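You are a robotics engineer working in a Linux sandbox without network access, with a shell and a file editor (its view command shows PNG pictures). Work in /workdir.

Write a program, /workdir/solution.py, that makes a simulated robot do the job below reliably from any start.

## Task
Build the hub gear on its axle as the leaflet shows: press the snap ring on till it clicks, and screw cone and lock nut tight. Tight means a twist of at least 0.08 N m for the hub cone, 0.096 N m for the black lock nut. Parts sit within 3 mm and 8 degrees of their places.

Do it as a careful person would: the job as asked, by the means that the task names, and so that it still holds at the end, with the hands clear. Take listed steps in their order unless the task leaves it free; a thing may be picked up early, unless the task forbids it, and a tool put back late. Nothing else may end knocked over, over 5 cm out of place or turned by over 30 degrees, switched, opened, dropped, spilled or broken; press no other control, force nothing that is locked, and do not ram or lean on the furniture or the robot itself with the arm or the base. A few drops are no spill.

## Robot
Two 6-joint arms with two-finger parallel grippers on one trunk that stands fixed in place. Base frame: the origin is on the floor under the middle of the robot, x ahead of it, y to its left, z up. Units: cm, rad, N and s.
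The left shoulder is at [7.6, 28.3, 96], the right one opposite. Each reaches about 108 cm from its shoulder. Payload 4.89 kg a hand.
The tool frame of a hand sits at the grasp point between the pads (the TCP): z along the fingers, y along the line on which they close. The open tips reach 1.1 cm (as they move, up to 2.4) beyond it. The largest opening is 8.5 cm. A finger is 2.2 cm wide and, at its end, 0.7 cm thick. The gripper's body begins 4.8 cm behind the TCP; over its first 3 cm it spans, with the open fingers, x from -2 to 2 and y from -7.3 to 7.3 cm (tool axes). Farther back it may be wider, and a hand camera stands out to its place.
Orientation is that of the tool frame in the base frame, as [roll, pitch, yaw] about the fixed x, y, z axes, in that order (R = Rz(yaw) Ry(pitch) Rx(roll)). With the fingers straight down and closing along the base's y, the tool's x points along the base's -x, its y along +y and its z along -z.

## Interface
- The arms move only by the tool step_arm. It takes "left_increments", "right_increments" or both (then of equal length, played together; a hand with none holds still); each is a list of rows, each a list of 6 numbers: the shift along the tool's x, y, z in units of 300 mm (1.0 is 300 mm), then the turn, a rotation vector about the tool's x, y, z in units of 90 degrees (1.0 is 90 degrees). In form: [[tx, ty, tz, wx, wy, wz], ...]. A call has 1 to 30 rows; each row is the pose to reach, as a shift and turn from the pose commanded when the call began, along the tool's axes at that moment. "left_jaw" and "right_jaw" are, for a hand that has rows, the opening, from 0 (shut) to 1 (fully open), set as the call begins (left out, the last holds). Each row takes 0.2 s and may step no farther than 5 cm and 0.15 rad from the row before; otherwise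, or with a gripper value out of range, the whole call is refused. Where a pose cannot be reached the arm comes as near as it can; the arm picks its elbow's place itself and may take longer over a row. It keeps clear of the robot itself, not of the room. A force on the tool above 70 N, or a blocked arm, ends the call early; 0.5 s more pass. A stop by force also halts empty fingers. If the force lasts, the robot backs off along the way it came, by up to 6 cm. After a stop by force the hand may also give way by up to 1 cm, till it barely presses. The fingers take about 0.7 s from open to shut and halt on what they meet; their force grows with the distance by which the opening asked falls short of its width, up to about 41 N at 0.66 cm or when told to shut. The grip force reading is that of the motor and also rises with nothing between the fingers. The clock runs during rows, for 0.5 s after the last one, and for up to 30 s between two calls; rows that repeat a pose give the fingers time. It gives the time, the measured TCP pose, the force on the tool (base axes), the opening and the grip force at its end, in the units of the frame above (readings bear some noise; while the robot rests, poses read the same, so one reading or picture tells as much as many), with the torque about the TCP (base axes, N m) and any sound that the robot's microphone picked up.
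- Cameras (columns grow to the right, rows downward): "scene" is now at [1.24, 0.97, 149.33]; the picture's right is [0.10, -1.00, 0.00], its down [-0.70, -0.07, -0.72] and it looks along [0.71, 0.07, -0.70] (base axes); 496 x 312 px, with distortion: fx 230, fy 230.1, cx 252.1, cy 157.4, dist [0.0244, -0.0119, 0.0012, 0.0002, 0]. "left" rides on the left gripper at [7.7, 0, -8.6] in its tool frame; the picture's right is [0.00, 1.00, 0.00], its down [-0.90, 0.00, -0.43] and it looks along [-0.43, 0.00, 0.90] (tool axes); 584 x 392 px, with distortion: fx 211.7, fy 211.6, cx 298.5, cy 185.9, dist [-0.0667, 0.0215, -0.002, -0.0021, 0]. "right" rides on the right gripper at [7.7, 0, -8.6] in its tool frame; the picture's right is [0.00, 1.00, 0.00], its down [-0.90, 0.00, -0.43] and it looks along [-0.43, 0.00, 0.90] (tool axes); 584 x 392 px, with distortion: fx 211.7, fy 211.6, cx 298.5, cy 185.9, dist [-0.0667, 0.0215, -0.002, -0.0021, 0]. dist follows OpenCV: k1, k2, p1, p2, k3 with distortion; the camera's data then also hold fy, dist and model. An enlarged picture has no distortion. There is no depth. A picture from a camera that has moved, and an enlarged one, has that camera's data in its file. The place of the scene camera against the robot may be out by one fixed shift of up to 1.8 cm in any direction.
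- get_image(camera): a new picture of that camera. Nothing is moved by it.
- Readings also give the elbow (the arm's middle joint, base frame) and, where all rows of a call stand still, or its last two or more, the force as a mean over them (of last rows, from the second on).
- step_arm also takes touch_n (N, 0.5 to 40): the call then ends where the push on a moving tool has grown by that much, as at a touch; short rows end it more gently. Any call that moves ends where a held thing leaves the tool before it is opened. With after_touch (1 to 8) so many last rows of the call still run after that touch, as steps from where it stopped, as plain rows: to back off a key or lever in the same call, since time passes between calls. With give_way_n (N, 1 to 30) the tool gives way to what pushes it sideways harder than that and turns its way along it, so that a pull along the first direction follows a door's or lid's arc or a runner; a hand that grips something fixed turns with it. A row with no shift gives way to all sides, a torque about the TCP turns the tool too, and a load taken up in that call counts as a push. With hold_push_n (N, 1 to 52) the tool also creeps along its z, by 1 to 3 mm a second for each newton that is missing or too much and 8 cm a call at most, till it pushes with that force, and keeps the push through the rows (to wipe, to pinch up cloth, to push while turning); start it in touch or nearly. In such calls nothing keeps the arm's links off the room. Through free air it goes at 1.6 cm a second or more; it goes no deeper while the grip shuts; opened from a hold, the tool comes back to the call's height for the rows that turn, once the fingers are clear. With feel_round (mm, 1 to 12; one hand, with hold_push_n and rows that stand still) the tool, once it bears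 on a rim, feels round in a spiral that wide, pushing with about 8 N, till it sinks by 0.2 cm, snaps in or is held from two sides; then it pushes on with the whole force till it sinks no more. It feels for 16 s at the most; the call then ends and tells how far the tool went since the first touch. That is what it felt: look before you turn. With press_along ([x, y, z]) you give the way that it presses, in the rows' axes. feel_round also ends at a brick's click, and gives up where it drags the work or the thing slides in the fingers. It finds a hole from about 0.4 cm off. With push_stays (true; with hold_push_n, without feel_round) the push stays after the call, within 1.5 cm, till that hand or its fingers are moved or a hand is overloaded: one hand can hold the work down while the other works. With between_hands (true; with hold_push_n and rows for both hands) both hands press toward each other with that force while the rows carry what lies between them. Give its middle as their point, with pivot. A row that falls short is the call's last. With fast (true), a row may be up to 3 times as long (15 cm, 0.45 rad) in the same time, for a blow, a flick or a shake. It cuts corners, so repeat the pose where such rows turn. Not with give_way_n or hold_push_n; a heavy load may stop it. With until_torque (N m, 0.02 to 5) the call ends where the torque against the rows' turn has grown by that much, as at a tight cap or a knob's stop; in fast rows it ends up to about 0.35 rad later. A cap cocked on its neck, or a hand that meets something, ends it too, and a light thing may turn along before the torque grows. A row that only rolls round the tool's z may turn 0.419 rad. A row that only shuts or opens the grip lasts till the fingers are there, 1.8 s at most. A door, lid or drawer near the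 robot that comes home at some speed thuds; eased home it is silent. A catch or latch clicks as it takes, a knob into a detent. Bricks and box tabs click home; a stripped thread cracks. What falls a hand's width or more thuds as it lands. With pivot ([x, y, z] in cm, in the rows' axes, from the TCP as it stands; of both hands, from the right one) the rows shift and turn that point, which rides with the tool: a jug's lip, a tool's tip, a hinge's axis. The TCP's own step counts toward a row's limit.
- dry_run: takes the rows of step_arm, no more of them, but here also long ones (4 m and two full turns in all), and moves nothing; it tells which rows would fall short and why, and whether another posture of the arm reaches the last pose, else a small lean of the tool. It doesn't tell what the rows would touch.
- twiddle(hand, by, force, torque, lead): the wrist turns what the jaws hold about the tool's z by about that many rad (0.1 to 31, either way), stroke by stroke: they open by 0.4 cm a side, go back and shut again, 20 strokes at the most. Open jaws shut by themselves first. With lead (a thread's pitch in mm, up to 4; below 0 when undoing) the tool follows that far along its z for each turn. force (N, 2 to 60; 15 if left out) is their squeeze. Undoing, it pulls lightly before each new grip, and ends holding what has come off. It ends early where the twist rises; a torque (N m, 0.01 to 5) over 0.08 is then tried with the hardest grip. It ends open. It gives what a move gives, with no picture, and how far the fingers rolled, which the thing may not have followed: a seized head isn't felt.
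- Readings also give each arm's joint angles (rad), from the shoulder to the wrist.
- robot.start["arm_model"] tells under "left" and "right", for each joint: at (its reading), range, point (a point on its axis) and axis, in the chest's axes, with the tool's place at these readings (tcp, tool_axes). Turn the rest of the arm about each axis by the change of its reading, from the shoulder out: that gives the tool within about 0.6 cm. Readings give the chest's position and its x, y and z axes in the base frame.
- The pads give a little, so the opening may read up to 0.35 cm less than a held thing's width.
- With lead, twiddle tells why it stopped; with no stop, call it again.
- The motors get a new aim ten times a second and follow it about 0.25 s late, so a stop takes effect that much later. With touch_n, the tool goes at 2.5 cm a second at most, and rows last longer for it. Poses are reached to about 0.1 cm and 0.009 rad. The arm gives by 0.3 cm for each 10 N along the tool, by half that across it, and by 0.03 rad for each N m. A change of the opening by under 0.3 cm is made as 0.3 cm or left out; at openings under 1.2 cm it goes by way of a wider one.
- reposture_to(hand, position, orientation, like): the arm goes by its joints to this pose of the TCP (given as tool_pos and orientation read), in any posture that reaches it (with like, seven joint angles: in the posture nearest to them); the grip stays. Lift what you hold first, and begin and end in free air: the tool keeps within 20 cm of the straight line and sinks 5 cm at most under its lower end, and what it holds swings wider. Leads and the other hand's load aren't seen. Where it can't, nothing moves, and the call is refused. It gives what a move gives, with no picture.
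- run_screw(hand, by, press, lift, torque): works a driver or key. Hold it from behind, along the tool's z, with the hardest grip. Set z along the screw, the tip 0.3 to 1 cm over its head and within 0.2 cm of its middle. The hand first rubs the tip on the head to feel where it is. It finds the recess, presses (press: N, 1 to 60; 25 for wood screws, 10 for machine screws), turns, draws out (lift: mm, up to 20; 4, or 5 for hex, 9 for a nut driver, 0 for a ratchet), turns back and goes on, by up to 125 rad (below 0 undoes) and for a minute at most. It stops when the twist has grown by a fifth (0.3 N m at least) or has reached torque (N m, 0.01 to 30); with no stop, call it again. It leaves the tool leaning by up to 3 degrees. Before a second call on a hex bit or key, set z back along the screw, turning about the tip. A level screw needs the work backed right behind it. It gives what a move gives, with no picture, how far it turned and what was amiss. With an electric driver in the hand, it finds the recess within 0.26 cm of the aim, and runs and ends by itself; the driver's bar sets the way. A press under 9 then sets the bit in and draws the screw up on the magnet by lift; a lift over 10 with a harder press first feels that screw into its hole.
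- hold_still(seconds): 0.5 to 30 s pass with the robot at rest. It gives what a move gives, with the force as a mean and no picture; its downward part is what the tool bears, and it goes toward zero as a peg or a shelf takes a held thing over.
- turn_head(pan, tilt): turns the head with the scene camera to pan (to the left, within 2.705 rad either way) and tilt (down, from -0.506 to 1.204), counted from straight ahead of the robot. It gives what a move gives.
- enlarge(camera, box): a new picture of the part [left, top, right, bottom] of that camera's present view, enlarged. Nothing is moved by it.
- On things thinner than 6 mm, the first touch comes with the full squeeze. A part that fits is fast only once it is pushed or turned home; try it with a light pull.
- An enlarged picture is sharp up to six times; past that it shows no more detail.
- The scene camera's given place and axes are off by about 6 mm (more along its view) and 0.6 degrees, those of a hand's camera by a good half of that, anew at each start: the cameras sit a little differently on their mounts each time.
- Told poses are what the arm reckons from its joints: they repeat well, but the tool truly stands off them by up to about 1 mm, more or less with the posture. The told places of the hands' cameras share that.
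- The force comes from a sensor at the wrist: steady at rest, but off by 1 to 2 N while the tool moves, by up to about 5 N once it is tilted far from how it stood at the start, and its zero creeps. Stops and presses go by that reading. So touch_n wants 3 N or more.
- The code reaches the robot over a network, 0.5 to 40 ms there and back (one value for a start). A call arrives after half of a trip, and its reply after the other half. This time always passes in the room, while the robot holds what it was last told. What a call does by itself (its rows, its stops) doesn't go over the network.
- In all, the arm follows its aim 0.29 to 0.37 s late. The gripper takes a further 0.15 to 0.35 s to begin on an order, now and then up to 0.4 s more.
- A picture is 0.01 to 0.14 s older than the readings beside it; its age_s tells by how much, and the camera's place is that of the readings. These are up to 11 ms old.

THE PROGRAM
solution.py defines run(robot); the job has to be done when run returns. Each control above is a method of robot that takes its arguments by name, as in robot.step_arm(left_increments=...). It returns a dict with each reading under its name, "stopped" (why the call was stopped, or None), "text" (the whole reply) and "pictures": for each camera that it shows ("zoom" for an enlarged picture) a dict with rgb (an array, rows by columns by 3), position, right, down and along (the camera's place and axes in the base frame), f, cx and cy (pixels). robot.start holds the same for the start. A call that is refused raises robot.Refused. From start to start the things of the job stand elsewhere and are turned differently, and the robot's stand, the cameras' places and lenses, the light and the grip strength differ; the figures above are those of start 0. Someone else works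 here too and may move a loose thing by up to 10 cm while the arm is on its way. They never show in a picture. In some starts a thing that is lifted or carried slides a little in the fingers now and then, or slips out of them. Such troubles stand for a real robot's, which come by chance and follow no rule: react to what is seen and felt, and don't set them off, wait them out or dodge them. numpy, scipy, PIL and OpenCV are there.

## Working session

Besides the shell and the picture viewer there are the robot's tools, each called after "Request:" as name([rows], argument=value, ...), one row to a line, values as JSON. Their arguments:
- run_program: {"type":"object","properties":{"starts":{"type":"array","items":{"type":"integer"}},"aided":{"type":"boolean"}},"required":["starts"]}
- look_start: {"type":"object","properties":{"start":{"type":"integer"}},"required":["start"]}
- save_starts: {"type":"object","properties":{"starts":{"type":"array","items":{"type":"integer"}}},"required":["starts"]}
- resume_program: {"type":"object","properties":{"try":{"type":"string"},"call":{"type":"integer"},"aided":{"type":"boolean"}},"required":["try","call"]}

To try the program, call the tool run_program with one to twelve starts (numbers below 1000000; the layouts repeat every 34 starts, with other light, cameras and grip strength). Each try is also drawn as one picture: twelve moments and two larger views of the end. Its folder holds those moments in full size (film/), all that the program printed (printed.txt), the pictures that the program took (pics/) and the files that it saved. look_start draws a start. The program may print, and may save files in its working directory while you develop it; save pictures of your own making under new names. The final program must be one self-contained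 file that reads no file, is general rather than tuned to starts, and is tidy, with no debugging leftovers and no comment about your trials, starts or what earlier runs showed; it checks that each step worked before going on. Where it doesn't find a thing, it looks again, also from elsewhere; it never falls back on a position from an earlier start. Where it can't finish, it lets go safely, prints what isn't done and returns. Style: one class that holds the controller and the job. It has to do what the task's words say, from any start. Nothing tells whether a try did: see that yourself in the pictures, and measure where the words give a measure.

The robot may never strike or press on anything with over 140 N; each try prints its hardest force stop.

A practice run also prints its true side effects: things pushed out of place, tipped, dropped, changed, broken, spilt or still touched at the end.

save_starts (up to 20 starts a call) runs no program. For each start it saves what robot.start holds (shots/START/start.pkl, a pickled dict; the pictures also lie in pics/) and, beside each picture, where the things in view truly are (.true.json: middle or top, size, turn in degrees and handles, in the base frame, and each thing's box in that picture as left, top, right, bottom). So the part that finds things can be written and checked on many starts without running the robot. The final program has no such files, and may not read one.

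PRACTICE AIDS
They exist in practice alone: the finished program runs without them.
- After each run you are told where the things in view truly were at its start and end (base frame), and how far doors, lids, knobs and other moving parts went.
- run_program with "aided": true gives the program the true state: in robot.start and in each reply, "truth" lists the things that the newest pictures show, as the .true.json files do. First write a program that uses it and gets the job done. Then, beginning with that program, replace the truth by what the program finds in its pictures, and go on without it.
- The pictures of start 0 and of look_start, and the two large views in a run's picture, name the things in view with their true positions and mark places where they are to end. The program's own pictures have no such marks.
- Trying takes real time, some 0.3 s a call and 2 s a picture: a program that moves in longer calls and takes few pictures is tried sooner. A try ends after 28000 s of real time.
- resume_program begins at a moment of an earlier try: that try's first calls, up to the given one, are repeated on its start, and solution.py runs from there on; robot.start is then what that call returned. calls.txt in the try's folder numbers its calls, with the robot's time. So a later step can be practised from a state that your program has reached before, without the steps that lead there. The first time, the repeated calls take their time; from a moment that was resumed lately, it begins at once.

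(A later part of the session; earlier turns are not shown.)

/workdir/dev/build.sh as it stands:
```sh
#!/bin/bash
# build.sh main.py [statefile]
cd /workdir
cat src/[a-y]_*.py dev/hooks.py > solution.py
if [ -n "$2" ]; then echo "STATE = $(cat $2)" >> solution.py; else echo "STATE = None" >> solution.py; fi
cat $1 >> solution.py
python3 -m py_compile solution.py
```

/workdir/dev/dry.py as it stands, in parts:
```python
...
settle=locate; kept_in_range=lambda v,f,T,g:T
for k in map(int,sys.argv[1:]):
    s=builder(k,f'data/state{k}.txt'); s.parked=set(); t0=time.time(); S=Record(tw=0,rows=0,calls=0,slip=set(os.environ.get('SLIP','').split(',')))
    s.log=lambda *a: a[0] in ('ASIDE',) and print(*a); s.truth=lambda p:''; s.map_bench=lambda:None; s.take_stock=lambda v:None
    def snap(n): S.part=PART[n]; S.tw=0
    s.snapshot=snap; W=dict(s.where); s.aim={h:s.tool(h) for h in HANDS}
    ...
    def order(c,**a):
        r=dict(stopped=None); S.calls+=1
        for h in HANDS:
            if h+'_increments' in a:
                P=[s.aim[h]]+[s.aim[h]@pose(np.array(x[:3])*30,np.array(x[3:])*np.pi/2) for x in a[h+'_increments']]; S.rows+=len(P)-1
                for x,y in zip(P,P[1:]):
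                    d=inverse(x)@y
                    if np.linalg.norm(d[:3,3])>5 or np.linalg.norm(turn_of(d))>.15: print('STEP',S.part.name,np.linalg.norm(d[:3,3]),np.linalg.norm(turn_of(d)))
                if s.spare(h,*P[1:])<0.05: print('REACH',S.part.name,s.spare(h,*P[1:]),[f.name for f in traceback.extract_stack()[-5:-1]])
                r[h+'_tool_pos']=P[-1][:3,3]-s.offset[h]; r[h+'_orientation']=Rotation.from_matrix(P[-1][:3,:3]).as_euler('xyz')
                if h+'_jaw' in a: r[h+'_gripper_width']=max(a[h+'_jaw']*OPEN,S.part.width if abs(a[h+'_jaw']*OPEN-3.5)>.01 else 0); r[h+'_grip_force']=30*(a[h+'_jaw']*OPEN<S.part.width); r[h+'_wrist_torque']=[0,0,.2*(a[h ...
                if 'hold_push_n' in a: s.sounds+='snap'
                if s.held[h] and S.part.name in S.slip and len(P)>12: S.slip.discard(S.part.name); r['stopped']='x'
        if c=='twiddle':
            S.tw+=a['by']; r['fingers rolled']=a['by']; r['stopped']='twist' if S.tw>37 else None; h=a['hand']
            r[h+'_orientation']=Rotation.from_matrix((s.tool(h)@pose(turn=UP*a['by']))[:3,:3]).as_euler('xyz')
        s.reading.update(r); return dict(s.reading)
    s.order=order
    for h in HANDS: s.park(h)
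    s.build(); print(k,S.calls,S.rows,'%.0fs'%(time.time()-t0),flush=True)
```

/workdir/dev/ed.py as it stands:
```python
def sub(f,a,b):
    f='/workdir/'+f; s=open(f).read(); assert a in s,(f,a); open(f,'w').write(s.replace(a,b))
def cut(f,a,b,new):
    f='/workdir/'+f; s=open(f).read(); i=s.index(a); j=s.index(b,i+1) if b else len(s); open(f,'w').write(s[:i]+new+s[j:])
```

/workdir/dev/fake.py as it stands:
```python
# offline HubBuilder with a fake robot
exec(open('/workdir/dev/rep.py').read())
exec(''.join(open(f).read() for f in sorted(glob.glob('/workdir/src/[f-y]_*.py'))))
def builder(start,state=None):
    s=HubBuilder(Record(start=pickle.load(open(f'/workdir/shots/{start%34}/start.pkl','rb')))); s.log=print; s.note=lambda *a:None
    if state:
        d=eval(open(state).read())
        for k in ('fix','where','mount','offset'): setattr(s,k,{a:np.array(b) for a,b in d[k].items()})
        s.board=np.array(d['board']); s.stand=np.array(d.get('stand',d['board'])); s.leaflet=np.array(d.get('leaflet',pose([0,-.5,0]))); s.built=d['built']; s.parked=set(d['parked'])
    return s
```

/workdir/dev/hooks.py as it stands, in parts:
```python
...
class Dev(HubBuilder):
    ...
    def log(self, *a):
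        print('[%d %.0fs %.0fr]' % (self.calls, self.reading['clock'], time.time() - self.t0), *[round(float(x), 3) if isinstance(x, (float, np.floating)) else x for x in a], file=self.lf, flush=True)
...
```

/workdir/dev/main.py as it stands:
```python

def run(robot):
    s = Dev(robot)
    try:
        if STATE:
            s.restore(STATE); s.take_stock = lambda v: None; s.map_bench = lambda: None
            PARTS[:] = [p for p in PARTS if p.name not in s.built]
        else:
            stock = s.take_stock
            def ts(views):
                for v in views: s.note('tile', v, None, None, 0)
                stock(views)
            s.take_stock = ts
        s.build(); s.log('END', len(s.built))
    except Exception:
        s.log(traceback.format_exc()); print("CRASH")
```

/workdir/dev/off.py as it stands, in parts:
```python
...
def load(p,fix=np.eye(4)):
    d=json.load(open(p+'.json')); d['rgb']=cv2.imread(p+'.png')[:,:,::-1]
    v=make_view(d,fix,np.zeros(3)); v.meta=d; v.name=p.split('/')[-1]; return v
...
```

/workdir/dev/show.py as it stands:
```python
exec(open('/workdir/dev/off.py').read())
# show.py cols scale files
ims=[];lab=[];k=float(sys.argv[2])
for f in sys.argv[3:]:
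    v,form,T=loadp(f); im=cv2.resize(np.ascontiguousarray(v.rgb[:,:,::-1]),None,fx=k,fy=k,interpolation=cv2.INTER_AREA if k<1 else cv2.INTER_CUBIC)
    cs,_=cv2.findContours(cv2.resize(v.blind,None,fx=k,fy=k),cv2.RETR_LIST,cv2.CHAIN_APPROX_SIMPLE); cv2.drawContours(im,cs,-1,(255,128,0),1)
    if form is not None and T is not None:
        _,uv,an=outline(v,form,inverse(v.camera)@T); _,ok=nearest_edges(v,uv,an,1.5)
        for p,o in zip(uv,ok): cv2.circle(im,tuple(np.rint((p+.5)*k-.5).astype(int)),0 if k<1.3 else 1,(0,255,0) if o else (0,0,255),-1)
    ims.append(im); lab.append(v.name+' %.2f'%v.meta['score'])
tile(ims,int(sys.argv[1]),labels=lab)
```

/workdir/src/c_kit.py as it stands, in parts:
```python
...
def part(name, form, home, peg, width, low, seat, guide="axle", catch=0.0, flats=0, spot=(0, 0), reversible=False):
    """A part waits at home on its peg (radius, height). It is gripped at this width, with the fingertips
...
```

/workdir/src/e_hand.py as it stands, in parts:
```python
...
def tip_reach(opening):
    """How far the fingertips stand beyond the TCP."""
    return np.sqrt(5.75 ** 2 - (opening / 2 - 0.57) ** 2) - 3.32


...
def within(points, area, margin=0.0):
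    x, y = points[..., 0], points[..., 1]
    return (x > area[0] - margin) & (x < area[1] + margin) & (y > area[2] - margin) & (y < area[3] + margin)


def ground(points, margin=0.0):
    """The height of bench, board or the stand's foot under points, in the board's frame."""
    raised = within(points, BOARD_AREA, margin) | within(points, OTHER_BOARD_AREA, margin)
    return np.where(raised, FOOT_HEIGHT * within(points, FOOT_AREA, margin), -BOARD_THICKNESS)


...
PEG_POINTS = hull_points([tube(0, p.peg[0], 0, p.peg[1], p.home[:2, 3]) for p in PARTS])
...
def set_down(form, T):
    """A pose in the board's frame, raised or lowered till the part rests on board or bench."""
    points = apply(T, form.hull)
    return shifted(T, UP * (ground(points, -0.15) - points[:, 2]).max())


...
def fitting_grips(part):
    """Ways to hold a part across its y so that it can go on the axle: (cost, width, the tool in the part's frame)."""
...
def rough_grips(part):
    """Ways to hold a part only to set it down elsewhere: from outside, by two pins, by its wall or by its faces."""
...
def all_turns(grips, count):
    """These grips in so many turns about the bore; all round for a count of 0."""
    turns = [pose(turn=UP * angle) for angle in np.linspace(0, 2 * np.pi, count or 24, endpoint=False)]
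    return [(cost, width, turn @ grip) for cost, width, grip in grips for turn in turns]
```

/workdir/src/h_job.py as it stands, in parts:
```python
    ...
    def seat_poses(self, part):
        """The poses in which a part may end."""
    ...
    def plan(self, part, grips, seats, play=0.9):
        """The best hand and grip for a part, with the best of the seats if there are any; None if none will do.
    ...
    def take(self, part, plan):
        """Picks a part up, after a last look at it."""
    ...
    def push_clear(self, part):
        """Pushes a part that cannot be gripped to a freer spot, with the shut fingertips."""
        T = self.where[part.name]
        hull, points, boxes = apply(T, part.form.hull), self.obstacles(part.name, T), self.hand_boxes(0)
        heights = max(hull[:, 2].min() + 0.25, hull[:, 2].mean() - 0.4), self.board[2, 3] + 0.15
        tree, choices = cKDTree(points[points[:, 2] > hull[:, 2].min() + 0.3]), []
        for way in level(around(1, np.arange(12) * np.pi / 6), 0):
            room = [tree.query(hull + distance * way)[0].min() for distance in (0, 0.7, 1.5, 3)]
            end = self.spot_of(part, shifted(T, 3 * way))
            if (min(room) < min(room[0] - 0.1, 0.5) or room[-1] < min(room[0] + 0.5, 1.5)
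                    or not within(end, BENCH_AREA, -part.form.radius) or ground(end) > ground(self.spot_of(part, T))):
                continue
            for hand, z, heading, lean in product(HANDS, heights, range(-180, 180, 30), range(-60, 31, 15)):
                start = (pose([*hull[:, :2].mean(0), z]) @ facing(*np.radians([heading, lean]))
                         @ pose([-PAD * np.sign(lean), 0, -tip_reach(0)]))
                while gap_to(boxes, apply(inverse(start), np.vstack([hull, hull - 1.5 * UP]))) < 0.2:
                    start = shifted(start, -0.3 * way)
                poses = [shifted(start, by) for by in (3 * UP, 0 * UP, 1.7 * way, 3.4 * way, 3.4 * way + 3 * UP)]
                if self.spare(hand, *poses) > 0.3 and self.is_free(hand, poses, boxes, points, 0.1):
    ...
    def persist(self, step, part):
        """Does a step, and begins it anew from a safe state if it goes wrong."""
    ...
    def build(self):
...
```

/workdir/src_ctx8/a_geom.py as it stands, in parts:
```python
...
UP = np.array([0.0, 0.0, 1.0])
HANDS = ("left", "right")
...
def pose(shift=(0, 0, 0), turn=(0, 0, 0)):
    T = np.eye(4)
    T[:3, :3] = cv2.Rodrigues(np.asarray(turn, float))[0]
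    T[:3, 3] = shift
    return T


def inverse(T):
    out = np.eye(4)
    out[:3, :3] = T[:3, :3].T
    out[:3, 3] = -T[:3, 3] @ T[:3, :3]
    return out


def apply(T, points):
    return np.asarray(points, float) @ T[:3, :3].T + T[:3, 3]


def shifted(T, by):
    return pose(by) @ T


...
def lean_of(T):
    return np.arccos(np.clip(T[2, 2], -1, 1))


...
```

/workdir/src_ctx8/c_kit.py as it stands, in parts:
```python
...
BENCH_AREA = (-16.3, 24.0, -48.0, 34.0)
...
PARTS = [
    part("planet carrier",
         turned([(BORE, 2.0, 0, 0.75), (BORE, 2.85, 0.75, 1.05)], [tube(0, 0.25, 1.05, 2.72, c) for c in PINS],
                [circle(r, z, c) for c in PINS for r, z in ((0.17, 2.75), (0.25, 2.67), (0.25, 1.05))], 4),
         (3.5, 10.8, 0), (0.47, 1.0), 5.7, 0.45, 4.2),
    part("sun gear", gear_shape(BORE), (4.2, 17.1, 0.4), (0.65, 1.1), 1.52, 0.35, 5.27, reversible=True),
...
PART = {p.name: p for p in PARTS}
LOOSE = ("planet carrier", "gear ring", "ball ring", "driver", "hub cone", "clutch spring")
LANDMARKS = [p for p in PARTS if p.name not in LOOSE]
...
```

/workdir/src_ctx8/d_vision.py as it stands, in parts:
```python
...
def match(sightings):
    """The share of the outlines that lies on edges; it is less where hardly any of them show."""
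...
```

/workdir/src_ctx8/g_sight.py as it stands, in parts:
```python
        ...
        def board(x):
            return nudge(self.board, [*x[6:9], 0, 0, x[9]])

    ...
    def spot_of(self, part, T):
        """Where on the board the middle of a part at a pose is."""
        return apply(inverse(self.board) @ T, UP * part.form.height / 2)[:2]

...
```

```bash
cd /workdir && python3 - <<'E'
s=open('dev/dry.py').read()
i=s.index('for k in map'); j=s.index('    s.log=lambda'); e=s.index('    s.build()')
head=s[:i]+'''KS=[k for k in range(20) if k!=11]; B={k:builder(k,f'data/state{k}.txt') for k in KS}
_print=print; OUT=[]
def print(*a,**k): OUT.append(' '.join(str(np.round(x,1)) if isinstance(x,(float,np.ndarray)) else str(x) for x in a))
for seed in range(int(sys.argv[1]),int(sys.argv[2])):
    rng=np.random.default_rng(seed); k=int(rng.choice(KS)); OUT.clear()
    s=builder(k,f'data/state{k}.txt'); s.parked=set(); t0=time.time(); S=Record(tw=0,rows=0,calls=0,slip=set(),part=PARTS[0])
    s.board=s.stand=s.board@pose([*rng.uniform(-2.5,2.5,2),0],UP*rng.uniform(-.04,.04)); s.leaflet=pose([0,rng.normal(-.2,.8),0])
    s.where={p.name:s.board@p.home for p in LANDMARKS}
    for n in LOOSE:
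        while True:
            b=B[int(rng.choice(KS))]; T=inverse(b.board)@b.where[n]
            if np.linalg.norm((T-PART[n].home)[:2,3])>.6 and T[0,3]>6: T=shifted(T,[0,rng.uniform(-1,1),0])
            if all(np.linalg.norm(s.spot_of(PART[m],U)-s.spot_of(PART[n],s.board@T))>PART[m].form.radius+PART[n].form.radius+.3 for m,U in s.where.items()): break
        s.where[n]=s.board@T
'''
tail='''    s.find=lambda p:None; s.log=lambda *a: a[0] in ('ASIDE','PLAN','PUSH') and print(*a)
    for p in PARTS:
        snap(p.name)
        if p.name in LOOSE or os.environ.get('ALL'):
            T=s.where[p.name]; OUT.clear(); ok='ok'
            try: s.persist(s.mount_part,p)
            except RuntimeError as e: ok='FAIL'; s.held=dict.fromkeys(HANDS)
            _print(seed,k,ok,p.name,s.spot_of(p,T).round(1),'%.0f'%np.degrees(lean_of(T)),T[:2,3].round(0),'::',' | '.join(OUT).replace(p.name,'')[:420],flush=True)
        s.where[p.name]=s.seat_poses(p)[0]; s.built.append(p.name)
'''
open('dev/mc.py','w').write(head+s[j:e]+tail)
E
(OMP_NUM_THREADS=1 timeout 560 python3 dev/mc.py 0 60 > /tmp/mc0.txt 2>&1 &  OMP_NUM_THREADS=1 timeout 560 python3 dev/mc.py 100 160 > /tmp/mc1.txt 2>&1; wait); cat /tmp/mc?.txt | wc -l; cat /tmp/mc?.txt | grep " | \|FAIL\|Error" | cut -c1-330
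```

```text
653
2 16 ok planet carrier [10.6 26.8] 0 [84. 44.] :: PLAN  left lean 30 cost 3.4 gap -0.01 | ASIDE [-8.5  0.5  0. ] 0.0 150.0 | : the  could not be taken to the axle as it lay | PLAN  left lean 0 cost 0.9 gap 0.52 drop 1.8 spare 14.0
4 14 ok driver [  8.7 -29.8] 34 [102. -13.] :: PLAN  right lean 60 cost 6.2 gap 1.10 | ASIDE [-8.5  0.5  0. ] 0.0 120.0 | : the  could not be taken to the axle as it lay | PLAN  left lean 5 cost 0.9 gap 1.00 drop 0.0 spare 1.8
7 18 FAIL hub cone [  0.1 -31.1] 173 [ 76. -31.] :: PLAN  right lean 150 cost 15.0 gap 0.14 | : the  is not gripped as meant | PLAN  right lean 150 cost 15.2 gap 0.09 | : the  is not gripped as meant | PLAN  right lean 135 cost 16.3 gap 0.03 | : the  is not gripped as meant | PLAN  right lean 165 cost 16.7 gap 0.07 | : the  is n
8 14 FAIL hub cone [ -2.2 -32.9] 87 [ 97. -20.] :: PLAN  right lean 60 cost 5.8 gap 0.26 | : the  is not gripped as meant | PLAN  right lean 45 cost 6.7 gap 0.13 | : the  is not gripped as meant | PLAN  right lean 60 cost 8.8 gap 0.26 | : the  is not gripped as meant | PLAN  right lean 45 cost 9.7 gap 0.13 | : the  is not grippe
12 12 FAIL planet carrier [10.6 25.8] 0 [94.  7.] :: PLAN  left lean 15 cost 3.5 gap 0.24 | : the  is not gripped as meant | PLAN  left lean 15 cost 5.0 gap 0.10 | : the  is not gripped as meant | PLAN  left lean 15 cost 6.2 gap 0.24 | : the  is not gripped as meant | PLAN  left lean 15 cost 7.7 gap 0.24 | : the  is not gripped 
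27 0 ok clutch spring [ 8.7 27.7] 87 [93. 28.] :: PLAN  left lean 60 cost 5.5 gap -0.03 | ASIDE [-8.5  0.5  0.2] 15.0 135.0 | : the  could not be taken to the axle as it lay | PLAN  left lean 5 cost 0.8 gap 0.26 drop 0.0 spare 3.5
36 7 ok planet carrier [11.7 26.1] 0 [102.   3.] :: PLAN  left lean 45 cost 4.8 gap 0.07 | ASIDE [-8.5  0.5  0. ] 0.0 135.0 | : the  could not be taken to the axle as it lay | PLAN  right lean 0 cost 1.3 gap 0.52 drop 1.8 spare 8.3
49 0 FAIL hub cone [  0.1 -31.1] 173 [ 87. -29.] :: PLAN  right lean 150 cost 15.0 gap 0.14 | : the  is not gripped as meant | PLAN  right lean 150 cost 15.2 gap 0.09 | : the  is not gripped as meant | PLAN  right lean 150 cost 16.6 gap 0.14 | : the  is not gripped as meant | PLAN  right lean 165 cost 16.7 gap 0.07 | : the  is n
104 14 FAIL hub cone [  0.1 -31.1] 173 [ 96. -19.] :: PLAN  right lean 150 cost 15.2 gap 0.09 | : the  is not gripped as meant | PLAN  right lean 165 cost 16.5 gap 0.03 | : the  is not gripped as meant | PLAN  right lean 180 cost 16.9 gap 0.08 | : the  is not gripped as meant | PLAN  right lean 180 cost 16.9 gap 0.00 | : the  is
106 10 FAIL hub cone [  0.1 -31.1] 173 [ 86. -23.] :: PLAN  right lean 150 cost 15.0 gap 0.14 | : the  is not gripped as meant | PLAN  right lean 150 cost 15.2 gap 0.09 | : the  is not gripped as meant | PLAN  right lean 150 cost 16.6 gap 0.14 | : the  is not gripped as meant | PLAN  right lean 165 cost 16.7 gap 0.07 | : the  is
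107 2 FAIL hub cone [  0.1 -31.1] 173 [ 88. -20.] :: PLAN  right lean 150 cost 15.2 gap 0.09 | : the  is not gripped as meant | PLAN  right lean 165 cost 15.2 gap 0.15 | : the  is not gripped as meant | PLAN  right lean 165 cost 16.6 gap 0.03 | : the  is not gripped as meant | PLAN  right lean 180 cost 16.9 gap 0.00 | : the  is 
111 9 FAIL hub cone [  0.1 -31.1] 173 [ 89. -19.] :: PLAN  right lean 165 cost 15.2 gap 0.15 | : the  is not gripped as meant | PLAN  right lean 150 cost 15.2 gap 0.09 | : the  is not gripped as meant | PLAN  right lean 165 cost 16.9 gap -0.01 | : the  is not gripped as meant | PLAN  right lean 180 cost 16.9 gap 0.00 | : the  is
113 5 ok clutch spring [ 8.7 27.3] 87 [83. 44.] :: PLAN  left lean 60 cost 5.5 gap -0.03 | ASIDE [-8.5  0.5  0.2] 15.0 135.0 | : the  could not be taken to the axle as it lay | PLAN  left lean 5 cost 0.7 gap 0.27 drop 0.0 spare 10.3
114 3 ok clutch spring [ 8.7 27.6] 87 [90. 37.] :: PLAN  left lean 60 cost 5.5 gap -0.03 | ASIDE [-8.5  0.5  0.2] 15.0 135.0 | : the  could not be taken to the axle as it lay | PLAN  left lean 5 cost 0.8 gap 0.27 drop 0.0 spare 2.9
115 12 ok clutch spring [ 8.7 26.7] 87 [89. 11.] :: PLAN  right lean 60 cost 5.6 gap -0.03 | ASIDE [-8.5  0.5  0.2] 15.0 135.0 | : the  could not be taken to the axle as it lay | PLAN  right lean 5 cost 0.7 gap 0.26 drop 0.0 spare 17.2
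124 17 ok clutch spring [ 8.7 26.6] 87 [88. 32.] :: PLAN  left lean 60 cost 5.5 gap -0.03 | ASIDE [-8.5  0.5  0.2] 15.0 135.0 | : the  could not be taken to the axle as it lay | PLAN  left lean 5 cost 0.7 gap 0.27 drop 0.0 spare 3.0
127 9 FAIL hub cone [  0.1 -31.1] 173 [ 90. -20.] :: PLAN  right lean 165 cost 15.2 gap 0.15 | : the  is not gripped as meant | PLAN  right lean 150 cost 15.2 gap 0.09 | : the  is not gripped as meant | PLAN  right lean 165 cost 16.6 gap 0.03 | : the  is not gripped as meant | PLAN  right lean 180 cost 16.9 gap 0.00 | : the  is 
148 1 FAIL hub cone [  0.1 -31.1] 173 [ 80. -36.] :: PLAN  right lean 150 cost 15.0 gap 0.14 | : the  is not gripped as meant | PLAN  right lean 150 cost 15.2 gap 0.09 | : the  is not gripped as meant | PLAN  right lean 135 cost 16.3 gap 0.03 | : the  is not gripped as meant | PLAN  right lean 165 cost 16.7 gap 0.07 | : the  is 
149 5 FAIL hub cone [  0.1 -31.1] 173 [ 83. -15.] :: PLAN  right lean 150 cost 15.0 gap 0.14 | : the  is not gripped as meant | PLAN  right lean 150 cost 15.2 gap 0.09 | : the  is not gripped as meant | PLAN  right lean 150 cost 16.6 gap 0.14 | : the  is not gripped as meant | PLAN  right lean 165 cost 16.7 gap 0.07 | : the  is 
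```

```bash
cd /workdir && python3 - <<'E'
for f in ('dev/dry.py','dev/mc.py'):
    s=open(f).read()
    s=s.replace('S.part.width','S.w').replace("S.part=PART[n]; S.tw=0","S.part=PART[n]; S.tw=0; S.w=S.part.width").replace("calls=0,","calls=0,w=1,")
    s=s.replace("    s.order=order\n","    s.order=order; take=s.take\n    def tk(p,plan): S.w=plan.width; return take(p,plan)\n    s.take=tk\n")
    open(f,'w').write(s)
E
(for k in 7 8 12 104; do python3 dev/mc.py $k $((k+1)); done) | grep " | " | sed 's/ | : the  could not be taken to the axle as it lay//g' | cut -c1-400; echo; cat /tmp/mc?.txt | grep -v " | " | awk '{for(i=1;i<=NF;i++){if($i=="gap")g=$(i+1); if($i=="lean")l=$(i+1); if($i=="spare")s=$(i+1)} if(g<0.08||l>=45||s<0.6) print}' | cut -c1-130 | sort -k4,5 | awk 'NR%2==0' | head -40;  cat /tmp/mc?.txt | grep -c REACH
```

```text
7 18 ok hub cone [  0.1 -31.1] 173 [ 76. -31.] :: PLAN  right lean 150 cost 15.0 gap 0.14 | ASIDE [-8.5  0.5  1.1] 80.0 110.0 | PLAN  right lean 90 cost 8.3 gap 0.14 | ASIDE [-8.5  0.5  0.2] 15.0 105.0 | PLAN  right lean 10 cost 1.3 gap 0.26 drop 0.0 spare 8.7
8 14 ok hub cone [ -2.2 -32.9] 87 [ 97. -20.] :: PLAN  right lean 60 cost 5.8 gap 0.26 | ASIDE [-8.5  0.5  0. ] 0.0 120.0 | PLAN  left lean 16 cost 2.4 gap 0.75 drop 0.0 spare 2.7
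12 12 ok planet carrier [10.6 25.8] 0 [94.  7.] :: PLAN  left lean 15 cost 3.5 gap 0.24 | ASIDE [-8.5 -1.5  0. ] 0.0 165.0 | PLAN  right lean 0 cost 1.3 gap 0.26 drop 1.8 spare 14.2
104 14 ok hub cone [  0.1 -31.1] 173 [ 96. -19.] :: PLAN  right lean 150 cost 15.2 gap 0.09 | ASIDE [-8.5  0.5  1.1] 80.0 110.0 | PLAN  right lean 75 cost 6.5 gap 0.17 | ASIDE [-8.5  0.5  0.1] 5.0 110.0 | PLAN  left lean 10 cost 2.2 gap 0.85 drop 0.0 spare 1.8

123 0 ok clutch spring [ 9.  24.8] 0 [93. 25.] :: PLAN  left lean 5 cost 1.2 gap 0.07 drop 0.0 spare 4.5
24 7 ok clutch spring [ 9. 23.] 0 [98. -0.] :: PLAN  right lean 30 cost 4.8 gap 0.01 drop 0.0 spare 4.1
30 2 ok driver [  8.6 -27.8] 35 [ 95. -18.] :: PLAN  right lean 45 cost 3.4 gap 0.81 drop 0.0 spare 5.4
37 3 ok driver [  9.4 -31.7] 23 [100. -23.] :: PLAN  right lean 45 cost 3.6 gap 0.29 drop 0.0 spare 6.6
46 9 ok driver [  8.6 -27.1] 35 [ 96. -15.] :: PLAN  right lean 45 cost 3.6 gap 0.93 drop 0.0 spare 6.4
8 14 ok driver [  3.2 -27.6] 0 [102. -14.] :: PLAN  right lean 45 cost 4.5 gap 0.91 drop 0.0 spare 2.2
141 7 ok gear ring [ 8.4 27.1] 23 [101.  -0.] :: PLAN  right lean 55 cost 4.4 gap 0.64 drop 0.0 spare 3.9
1 8 ok hub cone [-11.2 -33.7] 0 [ 70. -51.] :: PLAN  right lean 16 cost 2.7 gap 0.03 drop 0.0 spare 6.3
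114 3 ok hub cone [ -2.2 -32.9] 87 [ 86. -24.] :: PLAN  right lean 37 cost 10.0 gap 0.07 drop 0.0 spare 9.9
117 2 ok hub cone [-11.2 -33.7] 0 [ 75. -24.] :: PLAN  right lean 16 cost 2.9 gap 0.03 drop 0.0 spare 4.1
13 18 ok hub cone [ -9.9 -33.1] 67 [ 66. -31.] :: PLAN  right lean 45 cost 12.4 gap -0.02 drop 0.0 spare 19.4
17 15 ok hub cone [ -9.9 -33.1] 67 [ 68. -24.] :: PLAN  right lean 45 cost 12.4 gap -0.02 drop 0.0 spare 16.0
29 18 ok hub cone [-11.2 -33.7] 0 [ 63. -33.] :: PLAN  right lean 16 cost 2.7 gap 0.03 drop 0.0 spare 7.8
41 13 ok hub cone [ -9.9 -33.1] 67 [ 78. -17.] :: PLAN  right lean 45 cost 12.6 gap -0.02 drop 0.0 spare 8.5
46 9 ok hub cone [ -9.9 -33.1] 67 [ 79. -22.] :: PLAN  right lean 45 cost 12.3 gap -0.02 drop 0.0 spare 8.5
48 2 ok hub cone [-11.2 -33.7] 0 [ 78. -25.] :: PLAN  right lean 16 cost 3.0 gap 0.03 drop 0.0 spare 2.9
6 8 ok hub cone [ -2.2 -32.9] 87 [ 75. -48.] :: PLAN  right lean 37 cost 10.0 gap 0.07 drop 0.0 spare 23.6
0
```

```bash
cd /workdir && python3 - <<'E'
s=open('dev/mc.py').read()
s=s.replace("            if all(np.linalg","""            if seed>=1000:
                xy=PART[n].home[:2,3]+rng.uniform(-18,18,2); r=PART[n].form.radius; T=set_down(PART[n].form,pose([*xy,0],UP*rng.uniform(0,6.3))); H=apply(T,PART[n].form.hull)
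                if np.ptp(ground(H))>0 or T[2,3]>1 or not within(xy,(-16.3,13,-36,34),-.6*r) or (xy[0]+r>7.7 and abs(xy[1])<23+r) or cKDTree(PEG_POINTS[:,:2]).query(xy)[0]<r+.1: continue
            if all(np.linalg""")
open('dev/mc.py','w').write(s)
E
(OMP_NUM_THREADS=1 timeout 560 python3 dev/mc.py 1000 1060 > /tmp/mc0.txt 2>&1 &  OMP_NUM_THREADS=1 timeout 560 python3 dev/mc.py 1100 1160 > /tmp/mc1.txt 2>&1; wait); cat /tmp/mc?.txt | wc -l; cat /tmp/mc?.txt | grep -c " | "; cat /tmp/mc?.txt | grep "PUSH\|FAIL\|Error\|no free" | sed 's/ | : the  could not be taken to the axle as it lay//g' | cut -c1-250
```

```text
720
3
```

```bash
cd /workdir && (ALL=1 OMP_NUM_THREADS=1 python3 dev/mc.py 0 9 > /tmp/mc0.txt 2>&1 &  ALL=1 OMP_NUM_THREADS=1 python3 dev/mc.py 100 109 > /tmp/mc1.txt 2>&1; wait); python3 - <<'E'
import re,collections,glob
D=collections.defaultdict(list)
for l in open('/tmp/mc0.txt').readlines()+open('/tmp/mc1.txt').readlines():
    m=re.match(r'\d+ \d+ (\w+) ([a-z ]+)\d? ?\[.*lean (\d+) cost \S+ gap \S+ drop (\S+)',l)
    if m: D[m[2].strip()].append(m[4]); assert m[1]=='ok'
    else: print(l[:200])
R=collections.defaultdict(list)
for f in glob.glob('/workdir/runs/02[45]*/log.txt'):
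    for m in re.finditer(r'PLAN ([a-z ]+?) ?\d? (?:left|right) lean.*drop (\S+)',open(f).read()): R[m[1],f[14:17]].append(m[2])
c=lambda v: dict(sorted(collections.Counter(v).items()))
for k in D: print(k,'NOW',c(D[k]),'| 024',c(R[k,'024']))
E
cat > dev/t.py <<'E'
from fake import *
s=builder(2,'/workdir/runs/025_start70/state_248.txt'); p=PART['clutch']
d=pickle.load(open(glob.glob('/workdir/runs/025_start70/146_find*')[0],'rb')); s.where['clutch']=d['T']
print('groove',s.plan(p,rough_grips(p),[]) is not None, s.plan(p,rough_grips(p),[],play=.45) is not None)
s.where['clutch']=s.seat_poses(p)[0]@pose(turn=UP*.5)
print('askew',s.plan(p,all_turns(fitting_grips(p),4),s.seat_poses(p)) is not None, s.plan(p,rough_grips(p),[]) is not None)
for k,f in ((19,'025_start87/state_387.txt'),(14,'025_start82/state_397.txt')):
  for n in ('snap ring',):
    s=builder(k,'/workdir/runs/'+f); p=PART[n]; s.where[n]=s.seat_poses(p)[0]
    pl=s.plan(p,rough_grips(p),[]); print(pl and apply(pl.grip,[[-1.1,0,tip_reach(pl.width)],[1.1,0,tip_reach(pl.width)]]).round(2).tolist())
s=builder(4,'/workdir/runs/025_start72/state_69.txt'); p=PARTS[0]
print('wall',s.plan(p,all_turns(fitting_grips(p),0),s.seat_poses(p)) is not None, s.plan(p,rough_grips(p),[]) is not None)
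# can every part be taken off the stand again?
for k in (4,14):
    s=builder(k,f'/workdir/data/state{k}.txt'); s.log=lambda *a:None; o=[]
    for p in PARTS:
        s.where[p.name]=s.seat_poses(p)[0]
        o.append(p.name.split()[-1]+':'+('F' if s.plan(p,all_turns(fitting_grips(p),p.flats),s.seat_poses(p)) else 'R' if s.plan(p,rough_grips(p),[]) or s.plan(p,rough_grips(p),[],play=.45) else '-')); s.built.append(p.name)
    print(k,*o)
E
cd dev; python3 t.py
```

```text
planet carrier NOW {'0.0': 1, '1.5': 2, '1.8': 15} | 024 {'0.0': 1, '1.8': 11}
sun gear NOW {'1.3': 1, '1.5': 17} | 024 {'1.5': 12}
planet gear NOW {'0.0': 46, '0.1': 1, '0.2': 3, '0.3': 4, '0.4': 4, '0.6': 1, '0.7': 12, '0.9': 1} | 024 {'0.0': 31, '0.2': 10, '0.3': 1, '0.4': 1, '0.7': 5}
carrier plate NOW {'0.0': 18} | 024 {'0.0': 14}
gear ring NOW {'0.0': 7, '0.1': 11} | 024 {'0.0': 3, '0.1': 9}
clutch NOW {'0.4': 14, '0.6': 4} | 024 {'0.0': 11, '0.1': 3, '0.2': 2}
clutch spring NOW {'0.0': 18} | 024 {'0.0': 12}
spring collar NOW {'0.0': 18} | 024 {'0.0': 12}
ball ring NOW {'0.0': 18} | 024 {'0.0': 12}
ball cage NOW {'0.7': 13, '0.9': 5} | 024 {'0.7': 9, '0.9': 4}
driver NOW {'0.0': 18} | 024 {'0.0': 12}
hub sprocket NOW {'0.0': 18} | 024 {'0.0': 12}
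snap ring NOW {'0.0': 18} | 024 {'0.0': 12}
hub cone NOW {'0.0': 18} | 024 {'0.0': 12}
lock washer NOW {'0.0': 18} | 024 {'0.0': 25}
lock nut NOW {'0.0': 15, '0.1': 3} | 024 {'0.0': 11}
groove False False
PLAN clutch left lean 0 cost 3.4 gap 0.26
askew False True
PLAN snap ring right lean 15 cost 1.2 gap 0.01
[[0.51, -0.88, -0.28], [-0.56, 0.96, 0.29]]
PLAN snap ring left lean 15 cost 2.1 gap 0.00
[[-0.07, 0.28, -0.08], [0.48, -1.78, 0.49]]
PLAN planet carrier left lean 15 cost 3.1 gap 0.28
wall False True
4 carrier:F gear:- 1:F 2:F 3:F 4:F plate:F ring:F clutch:R spring:F collar:F ring:F cage:- driver:F sprocket:F ring:F cone:F washer:F nut:F
14 carrier:F gear:- 1:F 2:F 3:F 4:F plate:F ring:F clutch:- spring:F collar:F ring:F cage:- driver:F sprocket:F ring:F cone:F washer:F nut:F
```

```bash
cd /workdir && cat > dev/t.py <<'E'
from ed import *
sub('src/h_job.py','''            if (min(room) < min(room[0] - 0.1, 0.5) or room[-1] < min(room[0] + 0.5, 1.5)
                    or not within(end, BENCH_AREA, -part.form.radius) or ground(end) > ground(self.spot_of(part, T))):''','''            if (min(room) < min(room[0] - 0.1, 0.5) or not within(end, BENCH_AREA, -part.form.radius)
                    or ground(end) > ground(self.spot_of(part, T))):''')
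from fake import *
s=builder(2,'/workdir/runs/025_start70/state_248.txt'); p=PART['clutch']
d=pickle.load(open(glob.glob('/workdir/runs/025_start70/146_find*')[0],'rb')); s.where['clutch']=d['T']
print((inverse(s.board)@d['T']).round(2))
s.travel=s.move=lambda *a,**k:None
for i in range(5):
    pl=s.plan(p,rough_grips(p),[]) or s.plan(p,rough_grips(p),[],play=.45)
    if pl: break
    s.push_clear(p); print(s.spot_of(p,s.where['clutch']))
E
cd dev; python3 t.py; cd ..; python3 dev/show.py 3 0.7 runs/025_start70/14[456]_find*
```

```text
[[-0.51 -0.    0.86  8.43]
 [ 0.01  1.    0.01 -1.96]
 [-0.86  0.01 -0.51  0.36]
 [ 0.    0.    0.    1.  ]]Traceback (most recent call last):
  File "/workdir/dev/t.py", line 13, in <module>
    s.push_clear(p); print(s.spot_of(p,s.where['clutch']))
    ~~~~~~~~~~~~^^^
  File "<string>", line 841, in push_clear
RuntimeError: the clutch lies out of reach
```

View /workdir/pics/m.png

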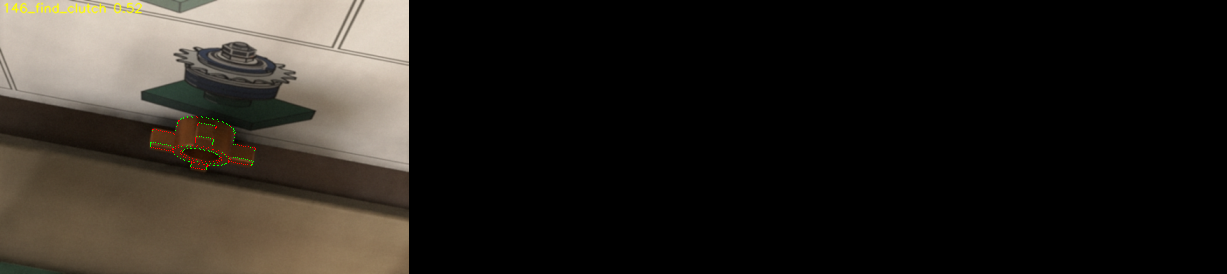

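```bash
cd /workdir && SLIP="clutch,snap ring" python3 dev/dry.py 4 2>&1 | tail; dev/build.sh dev/main.py
```

```text
clutch: the left hand did not get where it was sent
ASIDE [-3.21 17.41  0.6 ] 0.0 180.0
snap ring: the left hand did not get where it was sent
ASIDE [ -5.23 -20.89   0.8 ] 0.0 180.0
The hub is built.
4 373 3312 40s
```

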